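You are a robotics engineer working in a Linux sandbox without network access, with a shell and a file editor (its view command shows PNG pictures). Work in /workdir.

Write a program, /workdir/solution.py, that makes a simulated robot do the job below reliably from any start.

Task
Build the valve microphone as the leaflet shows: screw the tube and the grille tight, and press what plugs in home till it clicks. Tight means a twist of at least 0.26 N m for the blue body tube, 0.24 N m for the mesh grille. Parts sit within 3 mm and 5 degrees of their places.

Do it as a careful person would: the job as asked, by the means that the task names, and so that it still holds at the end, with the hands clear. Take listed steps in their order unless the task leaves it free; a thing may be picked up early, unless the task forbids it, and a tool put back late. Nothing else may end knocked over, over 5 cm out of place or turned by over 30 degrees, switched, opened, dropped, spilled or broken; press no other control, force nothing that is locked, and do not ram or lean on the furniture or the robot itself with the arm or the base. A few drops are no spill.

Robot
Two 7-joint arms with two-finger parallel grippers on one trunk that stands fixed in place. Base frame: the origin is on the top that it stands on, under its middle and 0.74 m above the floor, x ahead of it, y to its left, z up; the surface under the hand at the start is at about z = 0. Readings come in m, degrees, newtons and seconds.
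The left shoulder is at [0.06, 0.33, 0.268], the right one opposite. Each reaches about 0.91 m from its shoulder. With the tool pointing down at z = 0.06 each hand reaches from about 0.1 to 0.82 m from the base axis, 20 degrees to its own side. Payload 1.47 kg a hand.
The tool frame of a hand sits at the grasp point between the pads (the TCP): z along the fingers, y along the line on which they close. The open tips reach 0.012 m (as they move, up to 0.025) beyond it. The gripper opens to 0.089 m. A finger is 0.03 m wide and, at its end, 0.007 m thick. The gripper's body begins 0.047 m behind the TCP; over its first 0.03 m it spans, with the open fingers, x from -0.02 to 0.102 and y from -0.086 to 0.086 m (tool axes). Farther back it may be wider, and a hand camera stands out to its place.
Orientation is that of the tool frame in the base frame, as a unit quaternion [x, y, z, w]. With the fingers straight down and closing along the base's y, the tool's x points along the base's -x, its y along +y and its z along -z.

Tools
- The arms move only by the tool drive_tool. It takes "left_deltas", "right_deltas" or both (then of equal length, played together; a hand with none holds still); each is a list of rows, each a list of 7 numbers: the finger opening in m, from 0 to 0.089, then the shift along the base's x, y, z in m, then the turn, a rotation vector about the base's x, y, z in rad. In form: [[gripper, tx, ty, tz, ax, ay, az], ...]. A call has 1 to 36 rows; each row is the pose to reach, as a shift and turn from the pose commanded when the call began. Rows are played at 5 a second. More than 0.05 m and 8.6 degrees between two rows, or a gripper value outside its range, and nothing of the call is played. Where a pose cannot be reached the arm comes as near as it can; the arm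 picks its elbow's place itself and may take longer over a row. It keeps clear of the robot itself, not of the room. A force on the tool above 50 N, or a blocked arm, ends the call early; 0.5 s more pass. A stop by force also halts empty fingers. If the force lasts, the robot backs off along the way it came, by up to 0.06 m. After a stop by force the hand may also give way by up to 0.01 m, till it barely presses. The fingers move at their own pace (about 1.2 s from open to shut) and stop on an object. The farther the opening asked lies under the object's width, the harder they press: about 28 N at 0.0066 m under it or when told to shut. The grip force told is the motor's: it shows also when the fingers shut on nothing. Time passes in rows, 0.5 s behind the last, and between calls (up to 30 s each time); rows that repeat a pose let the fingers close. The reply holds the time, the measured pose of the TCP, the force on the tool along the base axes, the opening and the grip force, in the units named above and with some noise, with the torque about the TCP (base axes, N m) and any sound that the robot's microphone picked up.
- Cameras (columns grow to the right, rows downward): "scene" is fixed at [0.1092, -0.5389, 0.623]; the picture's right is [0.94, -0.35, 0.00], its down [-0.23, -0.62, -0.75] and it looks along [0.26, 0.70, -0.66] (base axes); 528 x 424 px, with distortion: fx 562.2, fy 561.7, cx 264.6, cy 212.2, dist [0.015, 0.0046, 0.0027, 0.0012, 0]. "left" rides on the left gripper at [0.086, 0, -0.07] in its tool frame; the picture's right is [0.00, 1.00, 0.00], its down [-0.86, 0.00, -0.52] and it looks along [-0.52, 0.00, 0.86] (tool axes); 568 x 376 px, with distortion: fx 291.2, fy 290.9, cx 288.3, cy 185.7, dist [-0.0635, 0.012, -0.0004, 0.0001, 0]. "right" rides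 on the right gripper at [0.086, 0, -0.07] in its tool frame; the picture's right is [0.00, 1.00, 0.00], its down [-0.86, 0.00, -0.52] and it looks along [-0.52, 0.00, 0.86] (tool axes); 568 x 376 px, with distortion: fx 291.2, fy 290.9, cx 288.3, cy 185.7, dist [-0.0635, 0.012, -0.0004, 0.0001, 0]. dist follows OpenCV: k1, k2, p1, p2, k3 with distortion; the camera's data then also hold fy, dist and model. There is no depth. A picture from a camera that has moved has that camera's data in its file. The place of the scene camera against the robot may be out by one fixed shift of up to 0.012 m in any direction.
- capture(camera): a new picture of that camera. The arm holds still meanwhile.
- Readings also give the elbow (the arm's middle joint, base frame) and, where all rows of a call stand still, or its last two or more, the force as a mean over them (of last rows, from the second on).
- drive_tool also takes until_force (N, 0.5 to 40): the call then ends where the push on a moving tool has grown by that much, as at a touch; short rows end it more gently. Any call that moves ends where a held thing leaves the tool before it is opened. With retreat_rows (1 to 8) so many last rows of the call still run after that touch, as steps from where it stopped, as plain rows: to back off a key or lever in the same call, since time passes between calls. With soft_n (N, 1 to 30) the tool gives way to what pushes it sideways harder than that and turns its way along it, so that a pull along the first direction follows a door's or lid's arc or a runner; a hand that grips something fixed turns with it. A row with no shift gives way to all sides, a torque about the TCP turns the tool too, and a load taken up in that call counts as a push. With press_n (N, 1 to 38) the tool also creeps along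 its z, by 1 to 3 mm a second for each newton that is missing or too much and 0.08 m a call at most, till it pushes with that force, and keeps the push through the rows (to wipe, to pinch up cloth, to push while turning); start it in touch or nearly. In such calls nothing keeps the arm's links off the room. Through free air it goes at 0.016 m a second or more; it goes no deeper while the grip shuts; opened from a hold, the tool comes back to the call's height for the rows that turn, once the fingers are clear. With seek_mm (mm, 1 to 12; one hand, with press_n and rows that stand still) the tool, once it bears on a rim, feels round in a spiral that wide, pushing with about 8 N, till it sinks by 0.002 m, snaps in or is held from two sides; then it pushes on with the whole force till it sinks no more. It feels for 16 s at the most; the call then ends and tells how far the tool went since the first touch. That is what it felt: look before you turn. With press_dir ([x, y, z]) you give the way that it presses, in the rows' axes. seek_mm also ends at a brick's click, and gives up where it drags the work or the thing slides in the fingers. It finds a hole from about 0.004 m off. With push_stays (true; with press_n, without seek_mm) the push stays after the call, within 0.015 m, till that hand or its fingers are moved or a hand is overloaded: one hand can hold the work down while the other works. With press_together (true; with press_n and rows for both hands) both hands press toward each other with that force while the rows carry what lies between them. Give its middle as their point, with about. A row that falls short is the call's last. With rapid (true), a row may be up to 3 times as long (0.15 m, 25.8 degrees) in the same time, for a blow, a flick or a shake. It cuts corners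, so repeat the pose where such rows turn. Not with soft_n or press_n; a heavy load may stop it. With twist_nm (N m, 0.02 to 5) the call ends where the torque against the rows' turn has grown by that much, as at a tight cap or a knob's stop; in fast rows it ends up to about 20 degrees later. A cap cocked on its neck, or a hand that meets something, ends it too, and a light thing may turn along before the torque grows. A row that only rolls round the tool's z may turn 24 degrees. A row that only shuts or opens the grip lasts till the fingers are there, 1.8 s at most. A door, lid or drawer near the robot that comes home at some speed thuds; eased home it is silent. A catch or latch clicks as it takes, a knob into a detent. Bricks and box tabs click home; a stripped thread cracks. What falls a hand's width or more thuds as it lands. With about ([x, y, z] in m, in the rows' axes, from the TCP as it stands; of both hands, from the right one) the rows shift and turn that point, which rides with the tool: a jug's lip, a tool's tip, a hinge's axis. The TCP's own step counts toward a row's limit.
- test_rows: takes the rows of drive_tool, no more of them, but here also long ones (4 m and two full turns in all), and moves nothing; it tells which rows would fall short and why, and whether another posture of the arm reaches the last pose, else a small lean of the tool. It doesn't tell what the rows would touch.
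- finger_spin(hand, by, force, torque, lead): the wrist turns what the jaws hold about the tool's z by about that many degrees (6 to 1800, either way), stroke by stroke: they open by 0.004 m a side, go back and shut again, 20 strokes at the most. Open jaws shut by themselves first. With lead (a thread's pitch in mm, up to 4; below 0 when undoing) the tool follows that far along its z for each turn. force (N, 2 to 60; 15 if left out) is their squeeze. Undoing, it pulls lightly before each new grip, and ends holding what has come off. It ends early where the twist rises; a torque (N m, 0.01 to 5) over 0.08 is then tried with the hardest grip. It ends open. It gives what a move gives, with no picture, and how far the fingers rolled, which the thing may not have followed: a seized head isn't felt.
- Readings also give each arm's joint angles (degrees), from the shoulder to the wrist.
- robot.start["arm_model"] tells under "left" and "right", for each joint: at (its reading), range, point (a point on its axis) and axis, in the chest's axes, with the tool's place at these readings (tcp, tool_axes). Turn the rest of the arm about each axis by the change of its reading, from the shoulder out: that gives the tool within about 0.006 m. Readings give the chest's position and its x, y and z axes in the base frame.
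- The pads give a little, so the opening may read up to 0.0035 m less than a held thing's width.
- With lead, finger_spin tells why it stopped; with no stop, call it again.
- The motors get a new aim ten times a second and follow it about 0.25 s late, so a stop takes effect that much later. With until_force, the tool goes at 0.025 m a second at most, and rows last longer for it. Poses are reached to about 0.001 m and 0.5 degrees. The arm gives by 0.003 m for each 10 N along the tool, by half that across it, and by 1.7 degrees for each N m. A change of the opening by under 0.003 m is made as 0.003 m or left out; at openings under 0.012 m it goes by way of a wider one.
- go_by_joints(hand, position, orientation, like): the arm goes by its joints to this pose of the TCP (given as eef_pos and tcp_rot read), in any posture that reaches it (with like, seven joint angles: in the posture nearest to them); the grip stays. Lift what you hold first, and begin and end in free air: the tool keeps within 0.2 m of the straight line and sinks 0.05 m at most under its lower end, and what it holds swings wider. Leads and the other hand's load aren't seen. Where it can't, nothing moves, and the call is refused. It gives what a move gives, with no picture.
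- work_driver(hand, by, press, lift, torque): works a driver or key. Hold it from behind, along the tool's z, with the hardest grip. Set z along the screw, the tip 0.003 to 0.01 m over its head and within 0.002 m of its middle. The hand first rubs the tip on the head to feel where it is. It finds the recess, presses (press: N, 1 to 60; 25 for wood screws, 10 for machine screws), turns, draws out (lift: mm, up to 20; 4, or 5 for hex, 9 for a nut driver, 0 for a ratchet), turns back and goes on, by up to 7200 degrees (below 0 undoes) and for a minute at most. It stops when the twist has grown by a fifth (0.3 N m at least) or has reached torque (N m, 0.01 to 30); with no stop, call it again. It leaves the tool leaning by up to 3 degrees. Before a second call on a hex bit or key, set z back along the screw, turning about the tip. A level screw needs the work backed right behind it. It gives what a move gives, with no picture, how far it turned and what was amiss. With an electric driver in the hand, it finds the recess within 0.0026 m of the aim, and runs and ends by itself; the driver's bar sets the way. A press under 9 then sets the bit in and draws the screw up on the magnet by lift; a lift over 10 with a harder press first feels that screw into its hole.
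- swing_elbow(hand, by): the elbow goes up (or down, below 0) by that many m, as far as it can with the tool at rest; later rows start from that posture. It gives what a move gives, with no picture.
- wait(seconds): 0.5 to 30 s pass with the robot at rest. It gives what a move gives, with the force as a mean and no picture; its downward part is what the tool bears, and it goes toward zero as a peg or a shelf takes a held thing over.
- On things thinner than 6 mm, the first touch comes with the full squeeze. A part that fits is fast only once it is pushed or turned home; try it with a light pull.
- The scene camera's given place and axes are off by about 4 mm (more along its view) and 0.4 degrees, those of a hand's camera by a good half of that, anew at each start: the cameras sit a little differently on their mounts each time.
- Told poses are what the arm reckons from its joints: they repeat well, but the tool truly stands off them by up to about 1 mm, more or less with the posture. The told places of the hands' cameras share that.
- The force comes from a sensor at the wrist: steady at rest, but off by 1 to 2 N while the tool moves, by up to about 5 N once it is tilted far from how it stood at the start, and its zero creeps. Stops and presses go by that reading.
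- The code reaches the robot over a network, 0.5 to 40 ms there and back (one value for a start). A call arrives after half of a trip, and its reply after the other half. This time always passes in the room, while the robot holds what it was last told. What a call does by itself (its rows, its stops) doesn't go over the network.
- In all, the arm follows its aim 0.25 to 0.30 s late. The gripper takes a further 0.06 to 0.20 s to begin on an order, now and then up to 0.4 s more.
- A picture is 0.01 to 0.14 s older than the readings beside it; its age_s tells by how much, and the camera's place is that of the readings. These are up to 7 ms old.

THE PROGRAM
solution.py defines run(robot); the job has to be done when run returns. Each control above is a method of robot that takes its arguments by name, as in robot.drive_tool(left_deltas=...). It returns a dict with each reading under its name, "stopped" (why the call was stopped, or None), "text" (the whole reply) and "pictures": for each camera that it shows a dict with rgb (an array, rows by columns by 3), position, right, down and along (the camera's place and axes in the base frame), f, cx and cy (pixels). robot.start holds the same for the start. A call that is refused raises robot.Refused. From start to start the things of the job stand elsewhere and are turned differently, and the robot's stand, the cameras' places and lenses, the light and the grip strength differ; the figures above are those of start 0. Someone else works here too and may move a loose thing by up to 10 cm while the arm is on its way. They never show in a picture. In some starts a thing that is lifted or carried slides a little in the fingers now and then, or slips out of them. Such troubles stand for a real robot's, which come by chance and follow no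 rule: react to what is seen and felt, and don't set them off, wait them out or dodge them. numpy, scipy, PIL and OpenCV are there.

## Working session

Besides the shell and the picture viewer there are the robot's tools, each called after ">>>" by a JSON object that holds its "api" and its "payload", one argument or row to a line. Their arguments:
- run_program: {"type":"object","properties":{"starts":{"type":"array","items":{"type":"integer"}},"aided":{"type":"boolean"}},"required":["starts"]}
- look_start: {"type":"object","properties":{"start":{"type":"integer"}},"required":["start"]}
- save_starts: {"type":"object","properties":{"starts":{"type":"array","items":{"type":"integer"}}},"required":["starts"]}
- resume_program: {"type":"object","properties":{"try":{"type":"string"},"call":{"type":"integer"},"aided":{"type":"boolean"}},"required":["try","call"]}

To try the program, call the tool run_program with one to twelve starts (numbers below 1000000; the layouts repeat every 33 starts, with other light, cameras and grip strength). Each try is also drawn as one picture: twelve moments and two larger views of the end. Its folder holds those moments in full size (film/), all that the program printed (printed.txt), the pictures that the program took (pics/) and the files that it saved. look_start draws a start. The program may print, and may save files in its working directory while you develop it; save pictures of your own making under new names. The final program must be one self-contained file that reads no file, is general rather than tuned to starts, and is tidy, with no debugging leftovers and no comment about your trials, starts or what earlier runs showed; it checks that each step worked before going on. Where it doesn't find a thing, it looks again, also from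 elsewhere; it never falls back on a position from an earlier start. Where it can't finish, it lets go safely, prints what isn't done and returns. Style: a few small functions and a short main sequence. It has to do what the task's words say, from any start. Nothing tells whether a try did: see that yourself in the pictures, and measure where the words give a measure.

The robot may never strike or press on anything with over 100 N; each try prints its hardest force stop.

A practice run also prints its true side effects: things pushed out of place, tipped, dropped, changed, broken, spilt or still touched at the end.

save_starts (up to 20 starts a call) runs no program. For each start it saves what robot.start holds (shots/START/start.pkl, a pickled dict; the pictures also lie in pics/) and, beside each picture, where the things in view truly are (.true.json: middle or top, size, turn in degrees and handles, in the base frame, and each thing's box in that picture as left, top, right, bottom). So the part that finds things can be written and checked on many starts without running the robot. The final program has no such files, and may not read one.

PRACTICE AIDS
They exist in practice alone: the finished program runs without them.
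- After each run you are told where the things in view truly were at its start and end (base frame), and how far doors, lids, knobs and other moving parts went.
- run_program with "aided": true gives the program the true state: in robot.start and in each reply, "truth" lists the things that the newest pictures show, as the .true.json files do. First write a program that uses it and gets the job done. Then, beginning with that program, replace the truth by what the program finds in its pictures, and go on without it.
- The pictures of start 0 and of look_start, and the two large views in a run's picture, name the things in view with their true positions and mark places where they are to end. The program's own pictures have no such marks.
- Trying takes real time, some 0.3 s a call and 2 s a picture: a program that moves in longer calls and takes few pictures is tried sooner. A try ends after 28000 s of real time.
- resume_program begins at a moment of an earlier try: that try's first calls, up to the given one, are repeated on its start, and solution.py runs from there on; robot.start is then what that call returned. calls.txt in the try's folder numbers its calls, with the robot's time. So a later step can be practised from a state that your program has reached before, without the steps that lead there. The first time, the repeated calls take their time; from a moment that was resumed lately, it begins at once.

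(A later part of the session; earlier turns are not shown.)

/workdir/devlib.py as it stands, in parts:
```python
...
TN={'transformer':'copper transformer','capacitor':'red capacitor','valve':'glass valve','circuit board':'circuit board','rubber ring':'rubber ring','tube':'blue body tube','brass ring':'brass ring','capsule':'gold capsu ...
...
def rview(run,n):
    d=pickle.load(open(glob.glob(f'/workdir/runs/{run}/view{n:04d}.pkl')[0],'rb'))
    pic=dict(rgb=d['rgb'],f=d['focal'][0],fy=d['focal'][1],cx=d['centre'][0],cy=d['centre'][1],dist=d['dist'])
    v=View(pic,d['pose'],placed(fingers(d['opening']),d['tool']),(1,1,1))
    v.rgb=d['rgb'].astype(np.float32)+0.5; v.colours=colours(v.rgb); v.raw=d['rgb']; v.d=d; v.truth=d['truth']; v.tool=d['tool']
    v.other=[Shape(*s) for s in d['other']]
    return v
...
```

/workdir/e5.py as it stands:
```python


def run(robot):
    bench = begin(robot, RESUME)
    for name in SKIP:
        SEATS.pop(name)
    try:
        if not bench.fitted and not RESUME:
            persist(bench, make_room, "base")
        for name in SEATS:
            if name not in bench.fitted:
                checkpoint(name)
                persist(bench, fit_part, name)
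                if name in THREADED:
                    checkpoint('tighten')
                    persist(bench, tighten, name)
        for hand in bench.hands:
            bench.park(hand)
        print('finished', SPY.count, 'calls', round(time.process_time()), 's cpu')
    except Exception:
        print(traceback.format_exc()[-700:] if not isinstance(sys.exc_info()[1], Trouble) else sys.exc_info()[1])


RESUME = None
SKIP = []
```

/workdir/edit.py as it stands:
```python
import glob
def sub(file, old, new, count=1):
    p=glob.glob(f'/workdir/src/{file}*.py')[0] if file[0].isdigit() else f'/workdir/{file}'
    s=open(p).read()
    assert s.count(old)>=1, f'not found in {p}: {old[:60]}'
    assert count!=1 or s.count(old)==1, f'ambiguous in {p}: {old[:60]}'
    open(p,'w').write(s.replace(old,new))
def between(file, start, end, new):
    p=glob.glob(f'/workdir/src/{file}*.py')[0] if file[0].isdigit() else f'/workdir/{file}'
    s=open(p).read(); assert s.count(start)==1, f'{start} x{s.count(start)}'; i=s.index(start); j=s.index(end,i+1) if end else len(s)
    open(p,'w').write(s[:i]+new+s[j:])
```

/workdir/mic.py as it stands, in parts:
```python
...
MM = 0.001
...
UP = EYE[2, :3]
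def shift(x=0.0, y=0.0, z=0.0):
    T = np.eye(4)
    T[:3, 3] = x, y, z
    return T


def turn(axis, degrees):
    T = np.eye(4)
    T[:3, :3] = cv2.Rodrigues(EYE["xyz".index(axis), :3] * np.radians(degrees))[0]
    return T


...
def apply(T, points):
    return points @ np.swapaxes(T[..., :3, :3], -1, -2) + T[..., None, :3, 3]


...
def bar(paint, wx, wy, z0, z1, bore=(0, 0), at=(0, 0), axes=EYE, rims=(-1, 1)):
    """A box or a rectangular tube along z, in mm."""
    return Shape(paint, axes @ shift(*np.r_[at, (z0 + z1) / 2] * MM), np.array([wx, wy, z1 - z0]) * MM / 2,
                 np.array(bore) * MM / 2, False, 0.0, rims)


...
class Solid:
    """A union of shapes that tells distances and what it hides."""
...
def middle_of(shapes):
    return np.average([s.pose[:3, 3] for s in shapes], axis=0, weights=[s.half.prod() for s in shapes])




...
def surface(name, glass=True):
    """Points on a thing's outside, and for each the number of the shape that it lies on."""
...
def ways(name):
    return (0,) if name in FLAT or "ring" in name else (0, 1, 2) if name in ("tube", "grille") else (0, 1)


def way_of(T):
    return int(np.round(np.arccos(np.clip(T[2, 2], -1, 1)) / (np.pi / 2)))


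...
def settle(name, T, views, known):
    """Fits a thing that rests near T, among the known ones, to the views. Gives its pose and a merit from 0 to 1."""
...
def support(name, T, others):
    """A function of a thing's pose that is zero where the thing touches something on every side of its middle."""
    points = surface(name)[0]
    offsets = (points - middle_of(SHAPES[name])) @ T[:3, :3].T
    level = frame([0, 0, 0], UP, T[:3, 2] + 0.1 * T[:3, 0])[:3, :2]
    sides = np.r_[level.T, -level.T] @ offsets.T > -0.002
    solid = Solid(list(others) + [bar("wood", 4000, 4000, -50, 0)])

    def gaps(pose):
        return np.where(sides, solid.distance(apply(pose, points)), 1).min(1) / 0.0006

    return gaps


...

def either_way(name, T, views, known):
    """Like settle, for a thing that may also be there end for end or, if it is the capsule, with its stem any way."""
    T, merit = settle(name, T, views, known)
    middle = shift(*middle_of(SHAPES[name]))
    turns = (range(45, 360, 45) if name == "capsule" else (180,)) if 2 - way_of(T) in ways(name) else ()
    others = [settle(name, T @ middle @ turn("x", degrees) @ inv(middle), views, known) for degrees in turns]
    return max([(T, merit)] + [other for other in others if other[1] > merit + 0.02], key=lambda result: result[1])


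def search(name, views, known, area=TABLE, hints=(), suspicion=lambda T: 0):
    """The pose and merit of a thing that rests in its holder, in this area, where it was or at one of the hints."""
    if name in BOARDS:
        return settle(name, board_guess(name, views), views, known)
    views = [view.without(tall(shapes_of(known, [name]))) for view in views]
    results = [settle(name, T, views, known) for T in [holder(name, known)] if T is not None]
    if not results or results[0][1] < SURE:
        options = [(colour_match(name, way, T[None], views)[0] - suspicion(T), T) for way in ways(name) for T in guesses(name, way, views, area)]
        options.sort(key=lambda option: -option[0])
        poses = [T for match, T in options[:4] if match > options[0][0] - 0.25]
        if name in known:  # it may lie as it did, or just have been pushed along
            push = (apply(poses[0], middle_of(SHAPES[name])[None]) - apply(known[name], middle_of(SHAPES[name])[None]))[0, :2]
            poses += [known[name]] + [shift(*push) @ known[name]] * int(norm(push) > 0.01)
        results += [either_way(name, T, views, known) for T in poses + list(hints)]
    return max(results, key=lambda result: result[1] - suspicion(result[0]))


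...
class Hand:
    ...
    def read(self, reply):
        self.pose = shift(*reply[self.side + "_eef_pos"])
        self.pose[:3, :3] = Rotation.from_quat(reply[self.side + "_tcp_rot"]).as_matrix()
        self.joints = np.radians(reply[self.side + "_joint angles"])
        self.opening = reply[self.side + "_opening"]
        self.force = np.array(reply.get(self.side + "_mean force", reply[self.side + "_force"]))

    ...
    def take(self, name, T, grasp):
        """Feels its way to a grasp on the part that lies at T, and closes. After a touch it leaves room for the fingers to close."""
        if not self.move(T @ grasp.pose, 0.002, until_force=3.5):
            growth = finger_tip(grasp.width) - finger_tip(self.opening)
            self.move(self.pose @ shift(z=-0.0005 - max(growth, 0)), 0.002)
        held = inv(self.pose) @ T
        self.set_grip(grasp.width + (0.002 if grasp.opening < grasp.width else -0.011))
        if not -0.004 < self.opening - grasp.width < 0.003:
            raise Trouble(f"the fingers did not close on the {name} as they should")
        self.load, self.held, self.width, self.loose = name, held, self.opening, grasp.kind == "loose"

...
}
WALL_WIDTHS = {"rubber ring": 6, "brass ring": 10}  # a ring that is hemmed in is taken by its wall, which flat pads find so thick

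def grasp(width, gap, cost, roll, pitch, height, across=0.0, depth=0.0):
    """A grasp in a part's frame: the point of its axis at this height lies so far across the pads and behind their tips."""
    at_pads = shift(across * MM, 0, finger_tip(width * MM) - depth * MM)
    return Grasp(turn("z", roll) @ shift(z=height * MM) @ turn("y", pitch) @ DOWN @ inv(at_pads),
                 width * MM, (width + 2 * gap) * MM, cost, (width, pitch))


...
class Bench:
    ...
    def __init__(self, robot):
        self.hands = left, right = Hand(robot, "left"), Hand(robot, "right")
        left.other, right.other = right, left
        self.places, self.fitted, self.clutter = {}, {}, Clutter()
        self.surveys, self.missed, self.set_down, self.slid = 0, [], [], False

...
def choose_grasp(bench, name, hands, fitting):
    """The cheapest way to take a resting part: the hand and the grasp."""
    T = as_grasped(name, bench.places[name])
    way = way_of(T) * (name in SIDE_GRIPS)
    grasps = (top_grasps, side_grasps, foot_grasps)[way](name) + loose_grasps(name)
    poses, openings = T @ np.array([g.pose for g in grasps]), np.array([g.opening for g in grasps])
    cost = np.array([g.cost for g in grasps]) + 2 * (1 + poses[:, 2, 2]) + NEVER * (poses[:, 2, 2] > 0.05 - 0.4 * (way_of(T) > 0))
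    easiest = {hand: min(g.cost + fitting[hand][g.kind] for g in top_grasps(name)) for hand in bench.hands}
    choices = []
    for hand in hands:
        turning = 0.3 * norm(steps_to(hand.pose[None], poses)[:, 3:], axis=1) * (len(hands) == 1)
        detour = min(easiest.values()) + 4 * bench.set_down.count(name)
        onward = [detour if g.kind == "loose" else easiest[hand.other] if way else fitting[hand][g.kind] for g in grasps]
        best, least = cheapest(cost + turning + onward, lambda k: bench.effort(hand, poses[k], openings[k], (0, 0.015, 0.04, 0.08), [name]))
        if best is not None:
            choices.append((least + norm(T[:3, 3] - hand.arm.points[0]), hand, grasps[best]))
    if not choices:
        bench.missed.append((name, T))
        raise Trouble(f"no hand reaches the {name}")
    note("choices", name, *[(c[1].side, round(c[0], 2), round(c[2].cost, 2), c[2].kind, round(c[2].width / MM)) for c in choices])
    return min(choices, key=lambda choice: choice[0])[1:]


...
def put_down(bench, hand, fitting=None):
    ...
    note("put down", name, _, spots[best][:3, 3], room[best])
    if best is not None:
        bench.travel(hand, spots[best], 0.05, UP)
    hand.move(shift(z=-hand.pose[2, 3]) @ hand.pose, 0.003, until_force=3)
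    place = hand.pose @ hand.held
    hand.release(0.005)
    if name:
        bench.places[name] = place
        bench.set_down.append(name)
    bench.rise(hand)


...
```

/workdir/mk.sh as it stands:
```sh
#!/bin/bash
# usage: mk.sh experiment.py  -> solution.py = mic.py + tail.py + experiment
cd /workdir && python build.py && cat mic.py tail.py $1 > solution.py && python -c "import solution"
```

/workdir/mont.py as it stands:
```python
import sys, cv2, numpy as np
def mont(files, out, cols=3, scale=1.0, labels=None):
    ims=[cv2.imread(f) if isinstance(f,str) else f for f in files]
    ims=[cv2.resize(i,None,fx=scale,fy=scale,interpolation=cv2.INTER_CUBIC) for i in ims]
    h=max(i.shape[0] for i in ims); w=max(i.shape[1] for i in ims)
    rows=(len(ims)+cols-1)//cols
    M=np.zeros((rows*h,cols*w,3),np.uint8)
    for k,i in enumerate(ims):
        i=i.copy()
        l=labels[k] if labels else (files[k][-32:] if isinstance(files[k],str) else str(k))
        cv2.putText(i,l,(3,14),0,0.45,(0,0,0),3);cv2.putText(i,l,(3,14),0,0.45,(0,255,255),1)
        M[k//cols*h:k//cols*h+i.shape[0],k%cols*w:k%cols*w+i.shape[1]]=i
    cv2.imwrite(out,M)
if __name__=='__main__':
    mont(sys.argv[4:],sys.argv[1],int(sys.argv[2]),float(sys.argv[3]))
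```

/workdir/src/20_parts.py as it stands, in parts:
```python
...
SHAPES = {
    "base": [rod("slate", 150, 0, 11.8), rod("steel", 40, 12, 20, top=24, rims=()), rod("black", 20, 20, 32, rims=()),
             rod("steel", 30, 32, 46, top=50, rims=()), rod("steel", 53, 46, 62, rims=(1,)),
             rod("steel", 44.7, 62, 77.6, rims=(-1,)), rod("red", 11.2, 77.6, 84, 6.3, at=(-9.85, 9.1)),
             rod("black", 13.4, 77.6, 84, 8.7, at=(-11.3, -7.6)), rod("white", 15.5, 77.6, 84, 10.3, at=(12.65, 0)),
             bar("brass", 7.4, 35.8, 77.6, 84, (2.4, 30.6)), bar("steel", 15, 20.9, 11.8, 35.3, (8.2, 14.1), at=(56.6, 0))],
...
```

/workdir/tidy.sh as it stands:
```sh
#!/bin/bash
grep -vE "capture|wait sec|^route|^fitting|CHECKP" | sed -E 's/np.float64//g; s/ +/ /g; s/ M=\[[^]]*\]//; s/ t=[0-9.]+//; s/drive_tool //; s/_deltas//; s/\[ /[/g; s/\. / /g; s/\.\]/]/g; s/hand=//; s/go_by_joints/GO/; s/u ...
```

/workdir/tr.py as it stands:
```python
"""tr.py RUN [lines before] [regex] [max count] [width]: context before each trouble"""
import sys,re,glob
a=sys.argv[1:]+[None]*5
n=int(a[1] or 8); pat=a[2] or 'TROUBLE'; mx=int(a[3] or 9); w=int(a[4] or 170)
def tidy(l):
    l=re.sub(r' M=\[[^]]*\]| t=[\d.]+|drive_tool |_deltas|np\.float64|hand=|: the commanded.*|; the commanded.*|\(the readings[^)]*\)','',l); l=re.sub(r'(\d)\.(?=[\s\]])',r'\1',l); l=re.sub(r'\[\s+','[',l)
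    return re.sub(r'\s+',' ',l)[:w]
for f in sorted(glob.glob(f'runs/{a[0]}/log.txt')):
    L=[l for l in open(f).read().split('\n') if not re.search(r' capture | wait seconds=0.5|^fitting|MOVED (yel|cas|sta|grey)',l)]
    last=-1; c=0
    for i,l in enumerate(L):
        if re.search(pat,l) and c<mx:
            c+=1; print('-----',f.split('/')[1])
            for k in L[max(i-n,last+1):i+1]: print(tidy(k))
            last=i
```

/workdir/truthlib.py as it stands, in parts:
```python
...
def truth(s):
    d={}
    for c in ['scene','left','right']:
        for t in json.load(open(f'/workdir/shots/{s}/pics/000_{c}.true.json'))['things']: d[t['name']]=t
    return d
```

```bash
cd /workdir && python tr.py 035_start19 4 TROUBLE 12 210 | ./tidy.sh 210; echo ------; python tr.py 035_start2 6 TROUBLE 2 230 | ./tidy.sh 230; sed -n 1,12p src/10_geometry.py | head -5; grep -n "Shape\b" src/10_geometry.py
```

```text
----- 035_start19
seen capacitor 0.79 0.81 3 c=[198.9 370.1 5.1] tilt=90.0 c=[199 370.2 5.2] tilt=90.0 TRUE [198 371 6] tilt=90 yaw=-91.0
 #167 left=3x[54.6 -7.33 -0.64 -6.8 -0.12 -0.13 -0.21] uf=8 -> p=[225 369.8 42.3] F=[1.6 -0.5 0.4] w=54.4 g=0.0 
 #168 left=11x[54.6 -13.97 0.17 -13.84 -0.16 -0.03 0.31] uf=3.5 -> p=[211.3 370 29.3] F=[1.5 -0.5 0.7] w=54.4 g=0.1 
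 #169 left=3x[31.6 0 0 0 0 0 0 ] -> p=[211.7 369.8 29.8] F=[1.87 0.05 3.22] w=35.5 g=17.8 
TROUBLE the fingers did not close on the capacitor as they should
----- 035_start19
seen rubber ring 0.76 0.75 3 c=[384.9 458.4 13.6] tilt=1.6 c=[383.9 458.2 12.5] tilt=0.8 TRUE [384 459 13] tilt=0 yaw=24.0
 #582 left=3x[22 -0.56 -2.38 -11.11 3.05 -0.78 1.03] uf=8 -> p=[392.6 436.1 54.6] F=[0.1 0.5 0.3] w=21.9 g=0.1 
 #583 left=11x[22 0.7 0.75 -19.41 0.05 -0.32 -0.05] uf=3.5 -> p=[393.7 436.8 35.4] F=[0.3 0.3 0.5] w=21.9 g=0.0 
 #584 left=3x[0 0 0 0 0 0 0] -> p=[393.7 436.7 35.5] F=[0.12 0.44 0.48] w=9.5 g=27.4 
TROUBLE the fingers did not close on the rubber ring as they should
----- 035_start19
 #1084 left=4x[21 0.55 -0.08 5.7 -0.16 -0.09 0 ] -> p=[263.5 217.3 190.5] F=[2.09 -0.57 15.16] w=31.6 g=26.1 
 #1085 left=4x[21 0.33 -0.32 2.53 -0.09 -0.06 -0.01] -> p=[263.3 217.4 190.6] F=[3.33 -1.15 7.92] w=31.6 g=25.7 
 #1086 left=4x[21 0.54 -0.32 1.31 -0.06 -0.08 0 ] -> p=[263.2 217.4 190.7] F=[2.9 0.9 5.08] w=31.6 g=25.4 
 #1087 left=4x[21 0.37 0.2 0.77 -0.02 -0.04 0.02] -> p=[263.2 217.4 190.8] F=[1.9 -0.39 1.51] w=31.6 g=25.0 
TROUBLE the capsule did not click home
----- 035_start19
 #1254 left=4x[21 1.05 -0.58 2.73 -0.12 -0.18 0.01] -> p=[262.8 217.2 192 ] F=[2.08 0.9 7.65] w=31.3 g=25.1 
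 #1255 left=4x[21 0.34 0.09 1.22 -0.03 -0.06 0.01] -> p=[262.9 216.9 192.6] F=[2.61 0.87 5.04] w=31.3 g=24.6 
 #1256 left=4x[21 0.41 0.13 0.79 -0.02 -0.06 0.02] -> p=[263 217.1 192.8] F=[1.41 -0.14 4.63] w=31.3 g=26.0 
 #1257 left=4x[21 0.06 -0.08 0.7 -0.02 -0.02 -0 ] -> p=[262.9 217.3 193.8] F=[1.14 -0.44 4.45] w=31.3 g=25.6 
TROUBLE the capsule did not click home
----- 035_start19
 #1404 left=4x[21 0.01 -0.01 0.06 -0 -0 -0 ] -> p=[264.2 216 199.6] F=[2.07 -1.24 3.78] w=31.3 g=25.6 
 #1405 left=4x[21 0.01 -0.01 0.07 -0 -0 -0 ] -> p=[264.2 216 199.6] F=[2.05 -1.14 3.76] w=31.3 g=25.7 
 #1406 left=4x[21 0.01 -0.01 0.06 -0 -0 -0 ] -> p=[264.2 216 199.6] F=[1.98 -1.04 3.78] w=31.3 g=25.8 
 #1407 left=4x[21 0.01 -0.01 0.07 -0 -0 -0 ] -> p=[263.5 216.9 199.3] F=[1.85 -0.35 0.76] w=31.3 g=25.4 
TROUBLE the capsule did not go in
----- 035_start19
 #1809 right=4x[0 -0.01 -0.05 -0.11 -0.01 0 -0 ] -> p=[187.1 202.8 152 ] F=[0.82 0.35 3.15] w=8.0 g=28.0 
 #1810 right=4x[0 0.08 0.33 0.74 0.08 -0.02 0 ] -> p=[187.1 203.1 152 ] F=[1.03 0.52 1.91] w=8.0 g=27.5 
 #1811 right=4x[0 0.01 0.03 0.07 0.01 -0 0 ] -> p=[187.1 203.2 152 ] F=[1.02 0.75 1.85] w=8.0 g=28.0 
 #1812 right=4x[0 0 0.02 0.04 0 -0 0 ] -> p=[187.1 203.2 152 ] F=[1.04 0.86 1.79] w=8.0 g=28.0 
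TROUBLE the post did not go in
----- 035_start19
 #1999 right=4x[0 0.02 0.08 0.18 0.02 -0 0 ] -> p=[188.1 201 151.3] F=[1.23 1.27 0.22] w=8.0 g=28.3 
 #2000 right=4x[0 -0.08 -0.3 -0.71 -0.08 0.02 -0 ] -> p=[188.1 200.9 151.2] F=[1.07 0.57 1.82] w=8.0 g=28.5 
 #2001 right=4x[0 0.01 0.06 0.14 0.02 -0 0 ] -> p=[188.1 200.9 151.2] F=[1.07 0.65 1.97] w=8.0 g=27.9 
 #2002 right=4x[0 0.02 0.09 0.22 0.02 -0 0 ] -> p=[188.1 201 151.2] F=[1.09 0.64 1.95] w=8.0 g=28.0 
TROUBLE the post did not go in
----- 035_start19
pressed post 20.14 -16.56 c=[187.1 207.7 60.5] tilt=2.4 TRUE [191 226 73] tilt=25 yaw=82.0
 #2102 right=4x[0 1.48 2.75 8.13 0.9 -0.27 -0.05] -> p=[184.4 187.6 113.4] F=[1.33 -2.21 7.7 ] w=8.0 g=28.2 
 #2103 right=4x[0 0.56 1.25 3.56 0.4 -0.12 -0.01] -> p=[185.1 188.9 114.2] F=[1 -1.45 3.65] w=8.0 g=27.8 
 #2104 right=4x[0 0.06 0.54 1.75 0.19 -0.05 0.01] -> p=[185.3 190.3 114.6] F=[1.34 0.61 -0.52] w=8.0 g=27.8 
TROUBLE the post did not click home
----- 035_start19
seen post 0.36 0.46 3 c=[300.1 34.3 14.4] tilt=88.6 c=[300.1 35.8 13.9] tilt=89.1 TRUE [303 32 16] tilt=90 yaw=89.0
 #2198 left=2x[25.9 -0.03 3.14 -7.99 1.38 -0.15 -0.28] uf=8 -> p=[312.3 81.4 57.4] F=[0.8 -0.1 0.2] w=26.0 g=0.0 
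 #2199 left=12x[25.9 -1.34 6.87 -18.83 -0.11 -0.19 -0.29] uf=3.5 -> p=[311.7 88.9 38.6] F=[0.5 0.1 0.4] w=26.0 g=0.1 
 #2200 left=3x[2.9 0 0 0 0 0 0 ] -> p=[311.8 88.9 38.5] F=[0.62 -0.07 0.49] w=8.0 g=21.9 
TROUBLE the fingers did not close on the post as they should
----- 035_start19
seen post 0.53 0.54 3 c=[299.4 30.2 15.8] tilt=89.5 c=[298.3 29.9 15 ] tilt=90.0 TRUE [300 32 16] tilt=90 yaw=83.0
 #2272 left=2x[25.9 -4.5 2.6 -8.15 -0.05 -0.18 0.04] uf=8 -> p=[328.6 76.9 52.4] F=[1.2 -0.5 0.8] w=26.0 g=0.1 
 #2273 left=11x[25.9 -9.28 6.32 -16.46 -0.05 -0.18 0.04] uf=3.5 -> p=[319.4 83.4 36.1] F=[1.4 -0.4 0.5] w=26.0 g=0.1 
 #2274 left=3x[2.9 0 0 0 0 0 0 ] -> p=[319.4 83.4 36 ] F=[1.29 -0.48 0.62] w=8.0 g=21.2 
TROUBLE the fingers did not close on the post as they should
------
----- 035_start2
 #651 right=8x[45.4 0 0 30 0 0 0 ] uf=15 -> p=[272 25.8 62 ] F=[0 -0.9 -0.5] w=55.0 g=25.8 
in hand brass ring 0.71 c=[271.8 25.8 43.1] tilt=1.0 c=[271.9 25.9 43.4] tilt=0.7 0.67 TRUE [272 26 42] tilt=0 yaw=146.0
seat brass ring [0.44 0.44 0.44]
 #654 GO right -> p=[271.6 26.9 219.9] F=[0 -0.9 -0.1] w=44.9 g=0.0 q=[55 -10 4 129 2 61 -128] dq=1 heard: thud | stopped (right hand): the held thing left the tool
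TROUBLE the brass ring slipped from the fingers
----- 035_start2
 #946 GO left -> p=[395.6 430.7 350.4] F=[-0.6 0.3 0.5] w=73.3 g=0.2 q=[0 10 -5 90 -18 123 15] dq=1 
 #946 REFUSED GO left [6 11 0 105 12 109 15]: it found no way there; nothing moved
 #947 GO left -> p=[385.6 458.2 399.1] F=[-1.2 0.4 0.4] w=73.3 g=0.1 q=[1 3 -5 90 -26 123 15] dq=1 
 #947 REFUSED GO left [3 11 0 97 -21 111 15]: it found no way there; nothing moved
TROUBLE the left arm finds no way
# ---------------------------------------------------------------- geometry

MM = 0.001
EYE = np.eye(4)
UP = EYE[2, :3]
54:Shape = namedtuple("Shape", "paint pose half bore round taper rims")
61:    return Shape(paint, axes @ shift(*np.r_[at, (z0 + z1) / 2] * MM), np.array([r, r, (z1 - z0) / 2]) * MM,
67:    return Shape(paint, axes @ shift(*np.r_[at, (z0 + z1) / 2] * MM), np.array([wx, wy, z1 - z0]) * MM / 2,
```

```bash
cd /workdir && export OMP_NUM_THREADS=1 OPENBLAS_NUM_THREADS=1; cat > ed_b.py <<'EOF'
from edit import *
sub('40','''    solid = Solid(list(others) + [bar("wood", 4000, 4000, -50, 0)])
''','''    sunk = [s._replace(pose=shift(z=-0.02) @ s.pose, half=s.half + 0.02 * UP) for s in others if s.half[0] > 0.07]
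    solid = Solid(list(others) + sunk + [bar("wood", 4000, 4000, -50, 0)])
''')
sub('55','"rubber ring": 6,','"rubber ring": 8,')
sub('60','self.surveys, self.missed, self.set_down, self.slid = 0, [], [], False','self.surveys, self.missed, self.tried, self.slid = 0, [], [], False')
sub('70','''        detour = min(easiest.values()) + 4 * bench.set_down.count(name)
        onward = [detour if g.kind == "loose" else easiest[hand.other] if way else fitting[hand][g.kind] for g in grasps]
''','''        onward = [min(easiest.values()) + sum(2 + 2 * (width == g.width) for part, width in bench.tried if part == name) if g.kind == "loose"
                  else easiest[hand.other] if way else fitting[hand][g.kind] for g in grasps]
''')
sub('70','''        bench.set_down.append(name)
''','')
sub('70','''    bench.missed.append((name, T))
    hand.take(name, T, grasp)''','''    bench.missed.append((name, T))
    bench.tried += [(name, grasp.width)] * (grasp.kind == "loose")
    hand.take(name, T, grasp)''')
between('40','def either_way(','def search(','''def either_way(name, T, views, known):
    """Like settle, for a thing that may also be there end for end, the capsule with its stem any way, and the post on its edge."""
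    T, merit = settle(name, T, views, known)
    middle = shift(*middle_of(SHAPES[name]))
    flips, rolls = range(0, 360, 45 if name == "capsule" else 180), (0, 90) if name == "post" else (0,)
    turns = [turn("x", flip) @ turn("z", roll) for flip, roll in product(flips, rolls)][1:] if 2 - way_of(T) in ways(name) else ()
    others = [settle(name, T @ middle @ turned @ inv(middle), views, known) for turned in turns]
    return max([(T, merit)] + [other for other in others if other[1] > merit + 0.02], key=lambda result: result[1])


''')
EOF
python ed_b.py && ./mk.sh e5.py; grep -n '"post"' -A2 src/20_parts.py; cat devlib.py | head -60; grep -n "seen post\|looked for post\|found post" runs/035_start19/log.txt | cut -c1-200; grep -n -B1 "seen post" runs/035_start19/log.txt | grep capture
```

```text
17:    "post": [bar("mirror", 7.8, 13.9, 0, 125)],
18-    "grille": [rod("steel", 54.2, 0, 13.5, 46.9), rod("void", 46.9, 13, 13.5, rims=()), rod("mesh", 53, 13.5, 46, rims=()), rod("mesh", 53, 46, 55, top=50, rims=()),
19-               rod("mesh", 50, 55, 62, top=38.6, rims=()), rod("mesh", 38.6, 62, 66, top=14, rims=())],
--
34:           "circuit board": ("beige board", 50, -60), "capsule": ("purple board", -60, -5), "post": ("purple board", 60, 8),
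35-           "pop screen": ("purple board", 60, -75)}
36-
import pickle,cv2,numpy as np,time,glob
from mic import *
from mont import mont
np.set_printoptions(precision=2,suppress=True,linewidth=200)
def toolpose(w,h):
    T=shift(*w[h+'_eef_pos']); T[:3,:3]=Rotation.from_quat(w[h+'_tcp_rot']).as_matrix(); return T
def campose(p):
    T=shift(*p['position']); T[:3,:3]=Rotation.from_matrix(np.c_[p['right'],p['down'],p['along']]).as_matrix(); return T
def mkview(e,white=(1,1,1),mode='cam',mount=EYE):
    n,h,az,el,r=e; p=r['pictures'][h]; C=campose(p)
    if mode=='tool': C=toolpose(r['w'],h)@CAMERA
    w=r['w'][h+'_opening'] if 'w' in r else 0.0887
    v=View(p,C@mount,placed(fingers(w),C@inv(CAMERA)),white); v.raw=p['rgb']; v.hand=h; v.name=n; v.truth={t['name']:t for t in r.get('truth',[])}; v.tool=C@inv(CAMERA); v.opening=w
    return v
def overlay(v,shapes,T,out=380,half=None,centre=None,others=(),screen=None,gamma=0.8):
    s=Sight(v,shapes,inv(v.pose)@T,(v.fingers if screen is None else screen)+list(others),2)
    if len(s.at)<2: return np.zeros((out,out,3),np.uint8)
    u=(s.at.min(0)+s.at.max(0))/2 if centre is None else v.project(np.array([centre]))[0]
    half=half or (np.ptp(s.at,axis=0).max()*0.6+3); k=out/(2*half)
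    M=np.array([[-k,0,out/2+k*u[0]],[0,-k,out/2+k*u[1]]])
    im=cv2.warpAffine(v.raw[...,::-1].copy(),M,(out,out),flags=cv2.INTER_CUBIC); im=(255*(im/255.)**gamma).astype(np.uint8)
    for p in s.at@M[:,:2].T+M[:,2]: cv2.circle(im,(int(p[0]*16),int(p[1]*16)),14,(0,255,0),-1,cv2.LINE_AA,4)
    return im
TN={'transformer':'copper transformer','capacitor':'red capacitor','valve':'glass valve','circuit board':'circuit board','rubber ring':'rubber ring','tube':'blue body tube','brass ring':'brass ring','capsule':'gold capsule','grille':'mesh grille','post':'metal post','pop screen':'pop screen','base':'microphone base'}
MOUNTS=pickle.load(open('/workdir/mounts.pkl','rb'))
def views(run,idx=None):
    s=int(run.split('start')[1]); L=pickle.load(open(f'/workdir/runs/{run}/log.pkl','rb'))
    return [mkview(L[i],white=cast(s,L[i][1]),mount=nudge(EYE,MOUNTS[s,L[i][1]])) for i in (range(len(L)) if idx is None else idx)]
def extent(shapes):
    pts=np.concatenate([skin(s,0.001) for s in shapes]); return (pts.min(0)+pts.max(0))/2
def from_truth(name,t,shapes=None):
    shapes=shapes or SHAPES[name]; c=inv(shift(*extent(shapes))); out=[]
    for k in range(4):
        if t['tilt']<30 or t['tilt']>150: out.append(shift(*t['centre'])@turn('z',t['yaw']+90*k)@turn('y',t['tilt'])@c)
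        else: out.append(shift(*t['centre'])@turn('z',t['yaw']+90*k)@turn('y',t['tilt'])@c)
    return out
def best_from_truth(name,V,shapes=None,doubt=(1,1,1,2,2,3)):
    t=[v.truth[TN[name]] for v in V if TN[name] in v.truth][0]; shapes=shapes or SHAPES[name]
    res=[fit(shapes,T,V,doubt,reaches=(6,3,2)) for T in from_truth(name,t,shapes)]
    return max(res,key=lambda r:r[1].mean())

import functools
@functools.lru_cache(None)
def cast(s,h): return colour_cast(pickle.load(open(f'/workdir/shots/{s}/start.pkl','rb'))['pictures'][h])

BASE=SHAPES['base']; TN.update({'beige board':'beige parts board','purple board':'purple parts board'})

def rview(run,n):
    d=pickle.load(open(glob.glob(f'/workdir/runs/{run}/view{n:04d}.pkl')[0],'rb'))
    pic=dict(rgb=d['rgb'],f=d['focal'][0],fy=d['focal'][1],cx=d['centre'][0],cy=d['centre'][1],dist=d['dist'])
    v=View(pic,d['pose'],placed(fingers(d['opening']),d['tool']),(1,1,1))
    v.rgb=d['rgb'].astype(np.float32)+0.5; v.colours=colours(v.rgb); v.raw=d['rgb']; v.d=d; v.truth=d['truth']; v.tool=d['tool']
    v.other=[Shape(*s) for s in d['other']]
    return v
def crop(v,centre,half,out=380,gamma=0.8):
    u=v.project(np.array([centre]))[0]; k=out/(2*half)
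    M=np.array([[-k,0,out/2+k*u[0]],[0,-k,out/2+k*u[1]]])
    im=cv2.warpAffine(v.raw[...,::-1].copy(),M,(out,out),flags=cv2.INTER_CUBIC); return (255*(im/255.)**gamma).astype(np.uint8)
import re
def view_numbers(run,pattern):
64:found post 0.60 c=[368.6 -47.2  72. ] tilt=0.4 TRUE [370. -47.  72.] tilt=0 yaw=-90.0
294:found post 0.58 c=[369.5 -46.1  72.1] tilt=0.3 TRUE [370. -47.  72.] tilt=0 yaw=-90.0
854:found post 0.51 c=[368.5 -48.   71.8] tilt=0.4 TRUE [370. -47.  72.] tilt=0 yaw=-90.0
1527:found post 0.58 c=[368.8 -47.2  72.3] tilt=0.3 TRUE [370. -47.  72.] tilt=0 yaw=-90.0
1708:found post 0.61 c=[369.5 -46.1  72.2] tilt=0.2 TRUE [370. -47.  72.] tilt=0 yaw=-90.0
1914:found post 0.49 c=[368.4 -47.8  71.6] tilt=0.2 TRUE [370. -47.  72.] tilt=0 yaw=-90.0
2190:looked for post 0.53 c=[369.8 -48.6  71.6] tilt=0.3 TRUE [370. -47.  72.] tilt=0 yaw=-90.0
2200:seen post 0.66 0.70 2 c=[369.8 -49.2  72. ] tilt=0.4 c=[369.7 -49.5  71.9] tilt=0.3 TRUE [370. -47.  72.] tilt=0 yaw=-90.0
2205:seen post 0.66 0.70 3 c=[369.9 -49.2  72.1] tilt=0.4 c=[370.1 -49.2  71.9] tilt=0.5 TRUE [370. -47.  72.] tilt=0 yaw=-90.0
2788:found post 0.57 c=[301.2  31.2  11.8] tilt=82.5 TRUE [303.  32.  16.] tilt=90 yaw=89.0
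2807:looked for post 0.54 c=[299.6  32.   13.3] tilt=89.7 TRUE [303.  32.  16.] tilt=90 yaw=89.0
2825:seen post 0.35 0.51 2 c=[299.7  32.7  13.3] tilt=89.8 c=[300.1  35.2  13.7] tilt=89.4 TRUE [303.  32.  16.] tilt=90 yaw=89.0
2830:seen post 0.36 0.46 3 c=[300.1  34.3  14.4] tilt=88.6 c=[300.1  35.8  13.9] tilt=89.1 TRUE [303.  32.  16.] tilt=90 yaw=89.0
2900:found post 0.50 c=[300.7  31.9  13.8] tilt=91.3 TRUE [300.  32.  16.] tilt=90 yaw=83.0
2910:looked for post 0.55 c=[300.   31.9  15.8] tilt=87.4 TRUE [300.  32.  16.] tilt=90 yaw=83.0
2921:seen post 0.44 0.56 2 c=[299.8  31.5  15.6] tilt=89.4 c=[299.2  31.6  14.9] tilt=89.9 TRUE [300.  32.  16.] tilt=90 yaw=83.0
2929:seen post 0.53 0.54 3 c=[299.4  30.2  15.8] tilt=89.5 c=[298.3  29.9  15. ] tilt=90.0 TRUE [300.  32.  16.] tilt=90 yaw=83.0
2199-  #1674 capture right
2204-  #1677 capture right
2824-  #2194 capture left
2829-  #2197 capture left
2920-  #2266 capture left
2928-  #2271 capture left
```

```bash
cd /workdir && export OMP_NUM_THREADS=1 OPENBLAS_NUM_THREADS=1; cat > t81.py <<'EOF'
from devlib import *
import re,sys
def views_before(run,pat):
    L=open(f'runs/{run}/log.txt').read().split('\n'); out=[]
    for i,l in enumerate(L):
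        if re.match(pat,l):
            n=next(int(re.match(r'\s*#(\d+)',x).group(1)) for x in L[i::-1] if 'capture' in x); out.append((l.split()[0],n))
    return out
def centre(name,T):
    p=surface(name)[0]; return (apply(T,((p.min(0)+p.max(0))/2)[None])[0]*1000).round(1)
if __name__=='__main__':
  for run,name,sel in (('035_start19','post',slice(3,None)),('035_start4','capacitor',slice(0,3)),('035_start13','transformer',slice(0,3))):
    V=[]
    for kind,n in views_before(run,f'(looked for|seen) {name}')[sel]:
        v=rview(run,n); V=[v] if kind=='looked' else V+[v]
        known=v.d['places']; mid=apply(known[name],middle_of(SHAPES[name])[None])[:,:2]; t0=time.time()
        T,m=search(name,V,known,mid+[[-0.05],[0.05]])
        print(run,name,kind,n,round(m,2),centre(name,T),T[2,:3].round(2),'true',v.truth[TN[name]]['centre'],round(time.time()-t0,1))
EOF
python t81.py
```

```text
035_start19 post looked 2180 0.59 [299.1  30.4  13.4] [-0.99  0.11 -0.  ] true [0.303, 0.032, 0.016] 0.3
035_start19 post seen 2194 0.55 [305.4  31.9  13.4] [-0.99  0.12 -0.  ] true [0.303, 0.032, 0.016] 0.5
035_start19 post seen 2197 0.51 [299.8  32.2  15.6] [-0.99  0.13  0.04] true [0.303, 0.032, 0.016] 0.7
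035_start19 post looked 2258 0.56 [300.7  32.9  14.7] [-0.89  0.46  0.01] true [0.3, 0.032, 0.016] 0.3
035_start19 post seen 2266 0.61 [299.6  30.   15.5] [-0.86  0.5   0.01] true [0.3, 0.032, 0.016] 0.5
035_start19 post seen 2271 0.68 [299.5  30.4  16.6] [ 0.01  1.   -0.  ] true [0.3, 0.032, 0.016] 0.7
035_start4 capacitor looked 196 0.8 [210.  470.1  13.7] [-0.98  0.21 -0.04] true [0.21, 0.47, 0.014] 0.2
035_start4 capacitor seen 201 0.82 [210.5 470.2  14.5] [-0.98  0.2  -0.01] true [0.21, 0.47, 0.014] 0.3
035_start4 capacitor looked 209 0.82 [280.  457.4  14.3] [-1.   -0.08  0.01] true [0.28, 0.457, 0.015] 0.3
035_start13 transformer looked 58 0.66 [284.4 176.6  16.2] [-1.    0.05  0.01] true [0.285, 0.177, 0.016] 0.3
035_start13 transformer seen 63 0.72 [284.7 176.7  16.2] [-1.    0.06 -0.01] true [0.285, 0.177, 0.016] 0.3
035_start13 transformer looked 71 0.69 [266.9 143.8  16.4] [-0.99 -0.12  0.05] true [0.267, 0.144, 0.016] 0.3
```

```bash
cd /workdir && cat > ed_c.py <<'EOF'
from edit import *
sub('50','''        if not -0.004 < self.opening - grasp.width < 0.003:
''','''        if name == "post" and abs(self.opening - grasp.width) > 0.004:  # its other side may be between the pads
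            held, grasp = held @ turn("z", 90), grasp._replace(width=(7.8 + 13.9) * MM - grasp.width)
        if not -0.004 < self.opening - grasp.width < 0.003:
''')
EOF
python ed_c.py && ./mk.sh e5.py && cp -r src src_ctx9a
```

```text
(no output)
```

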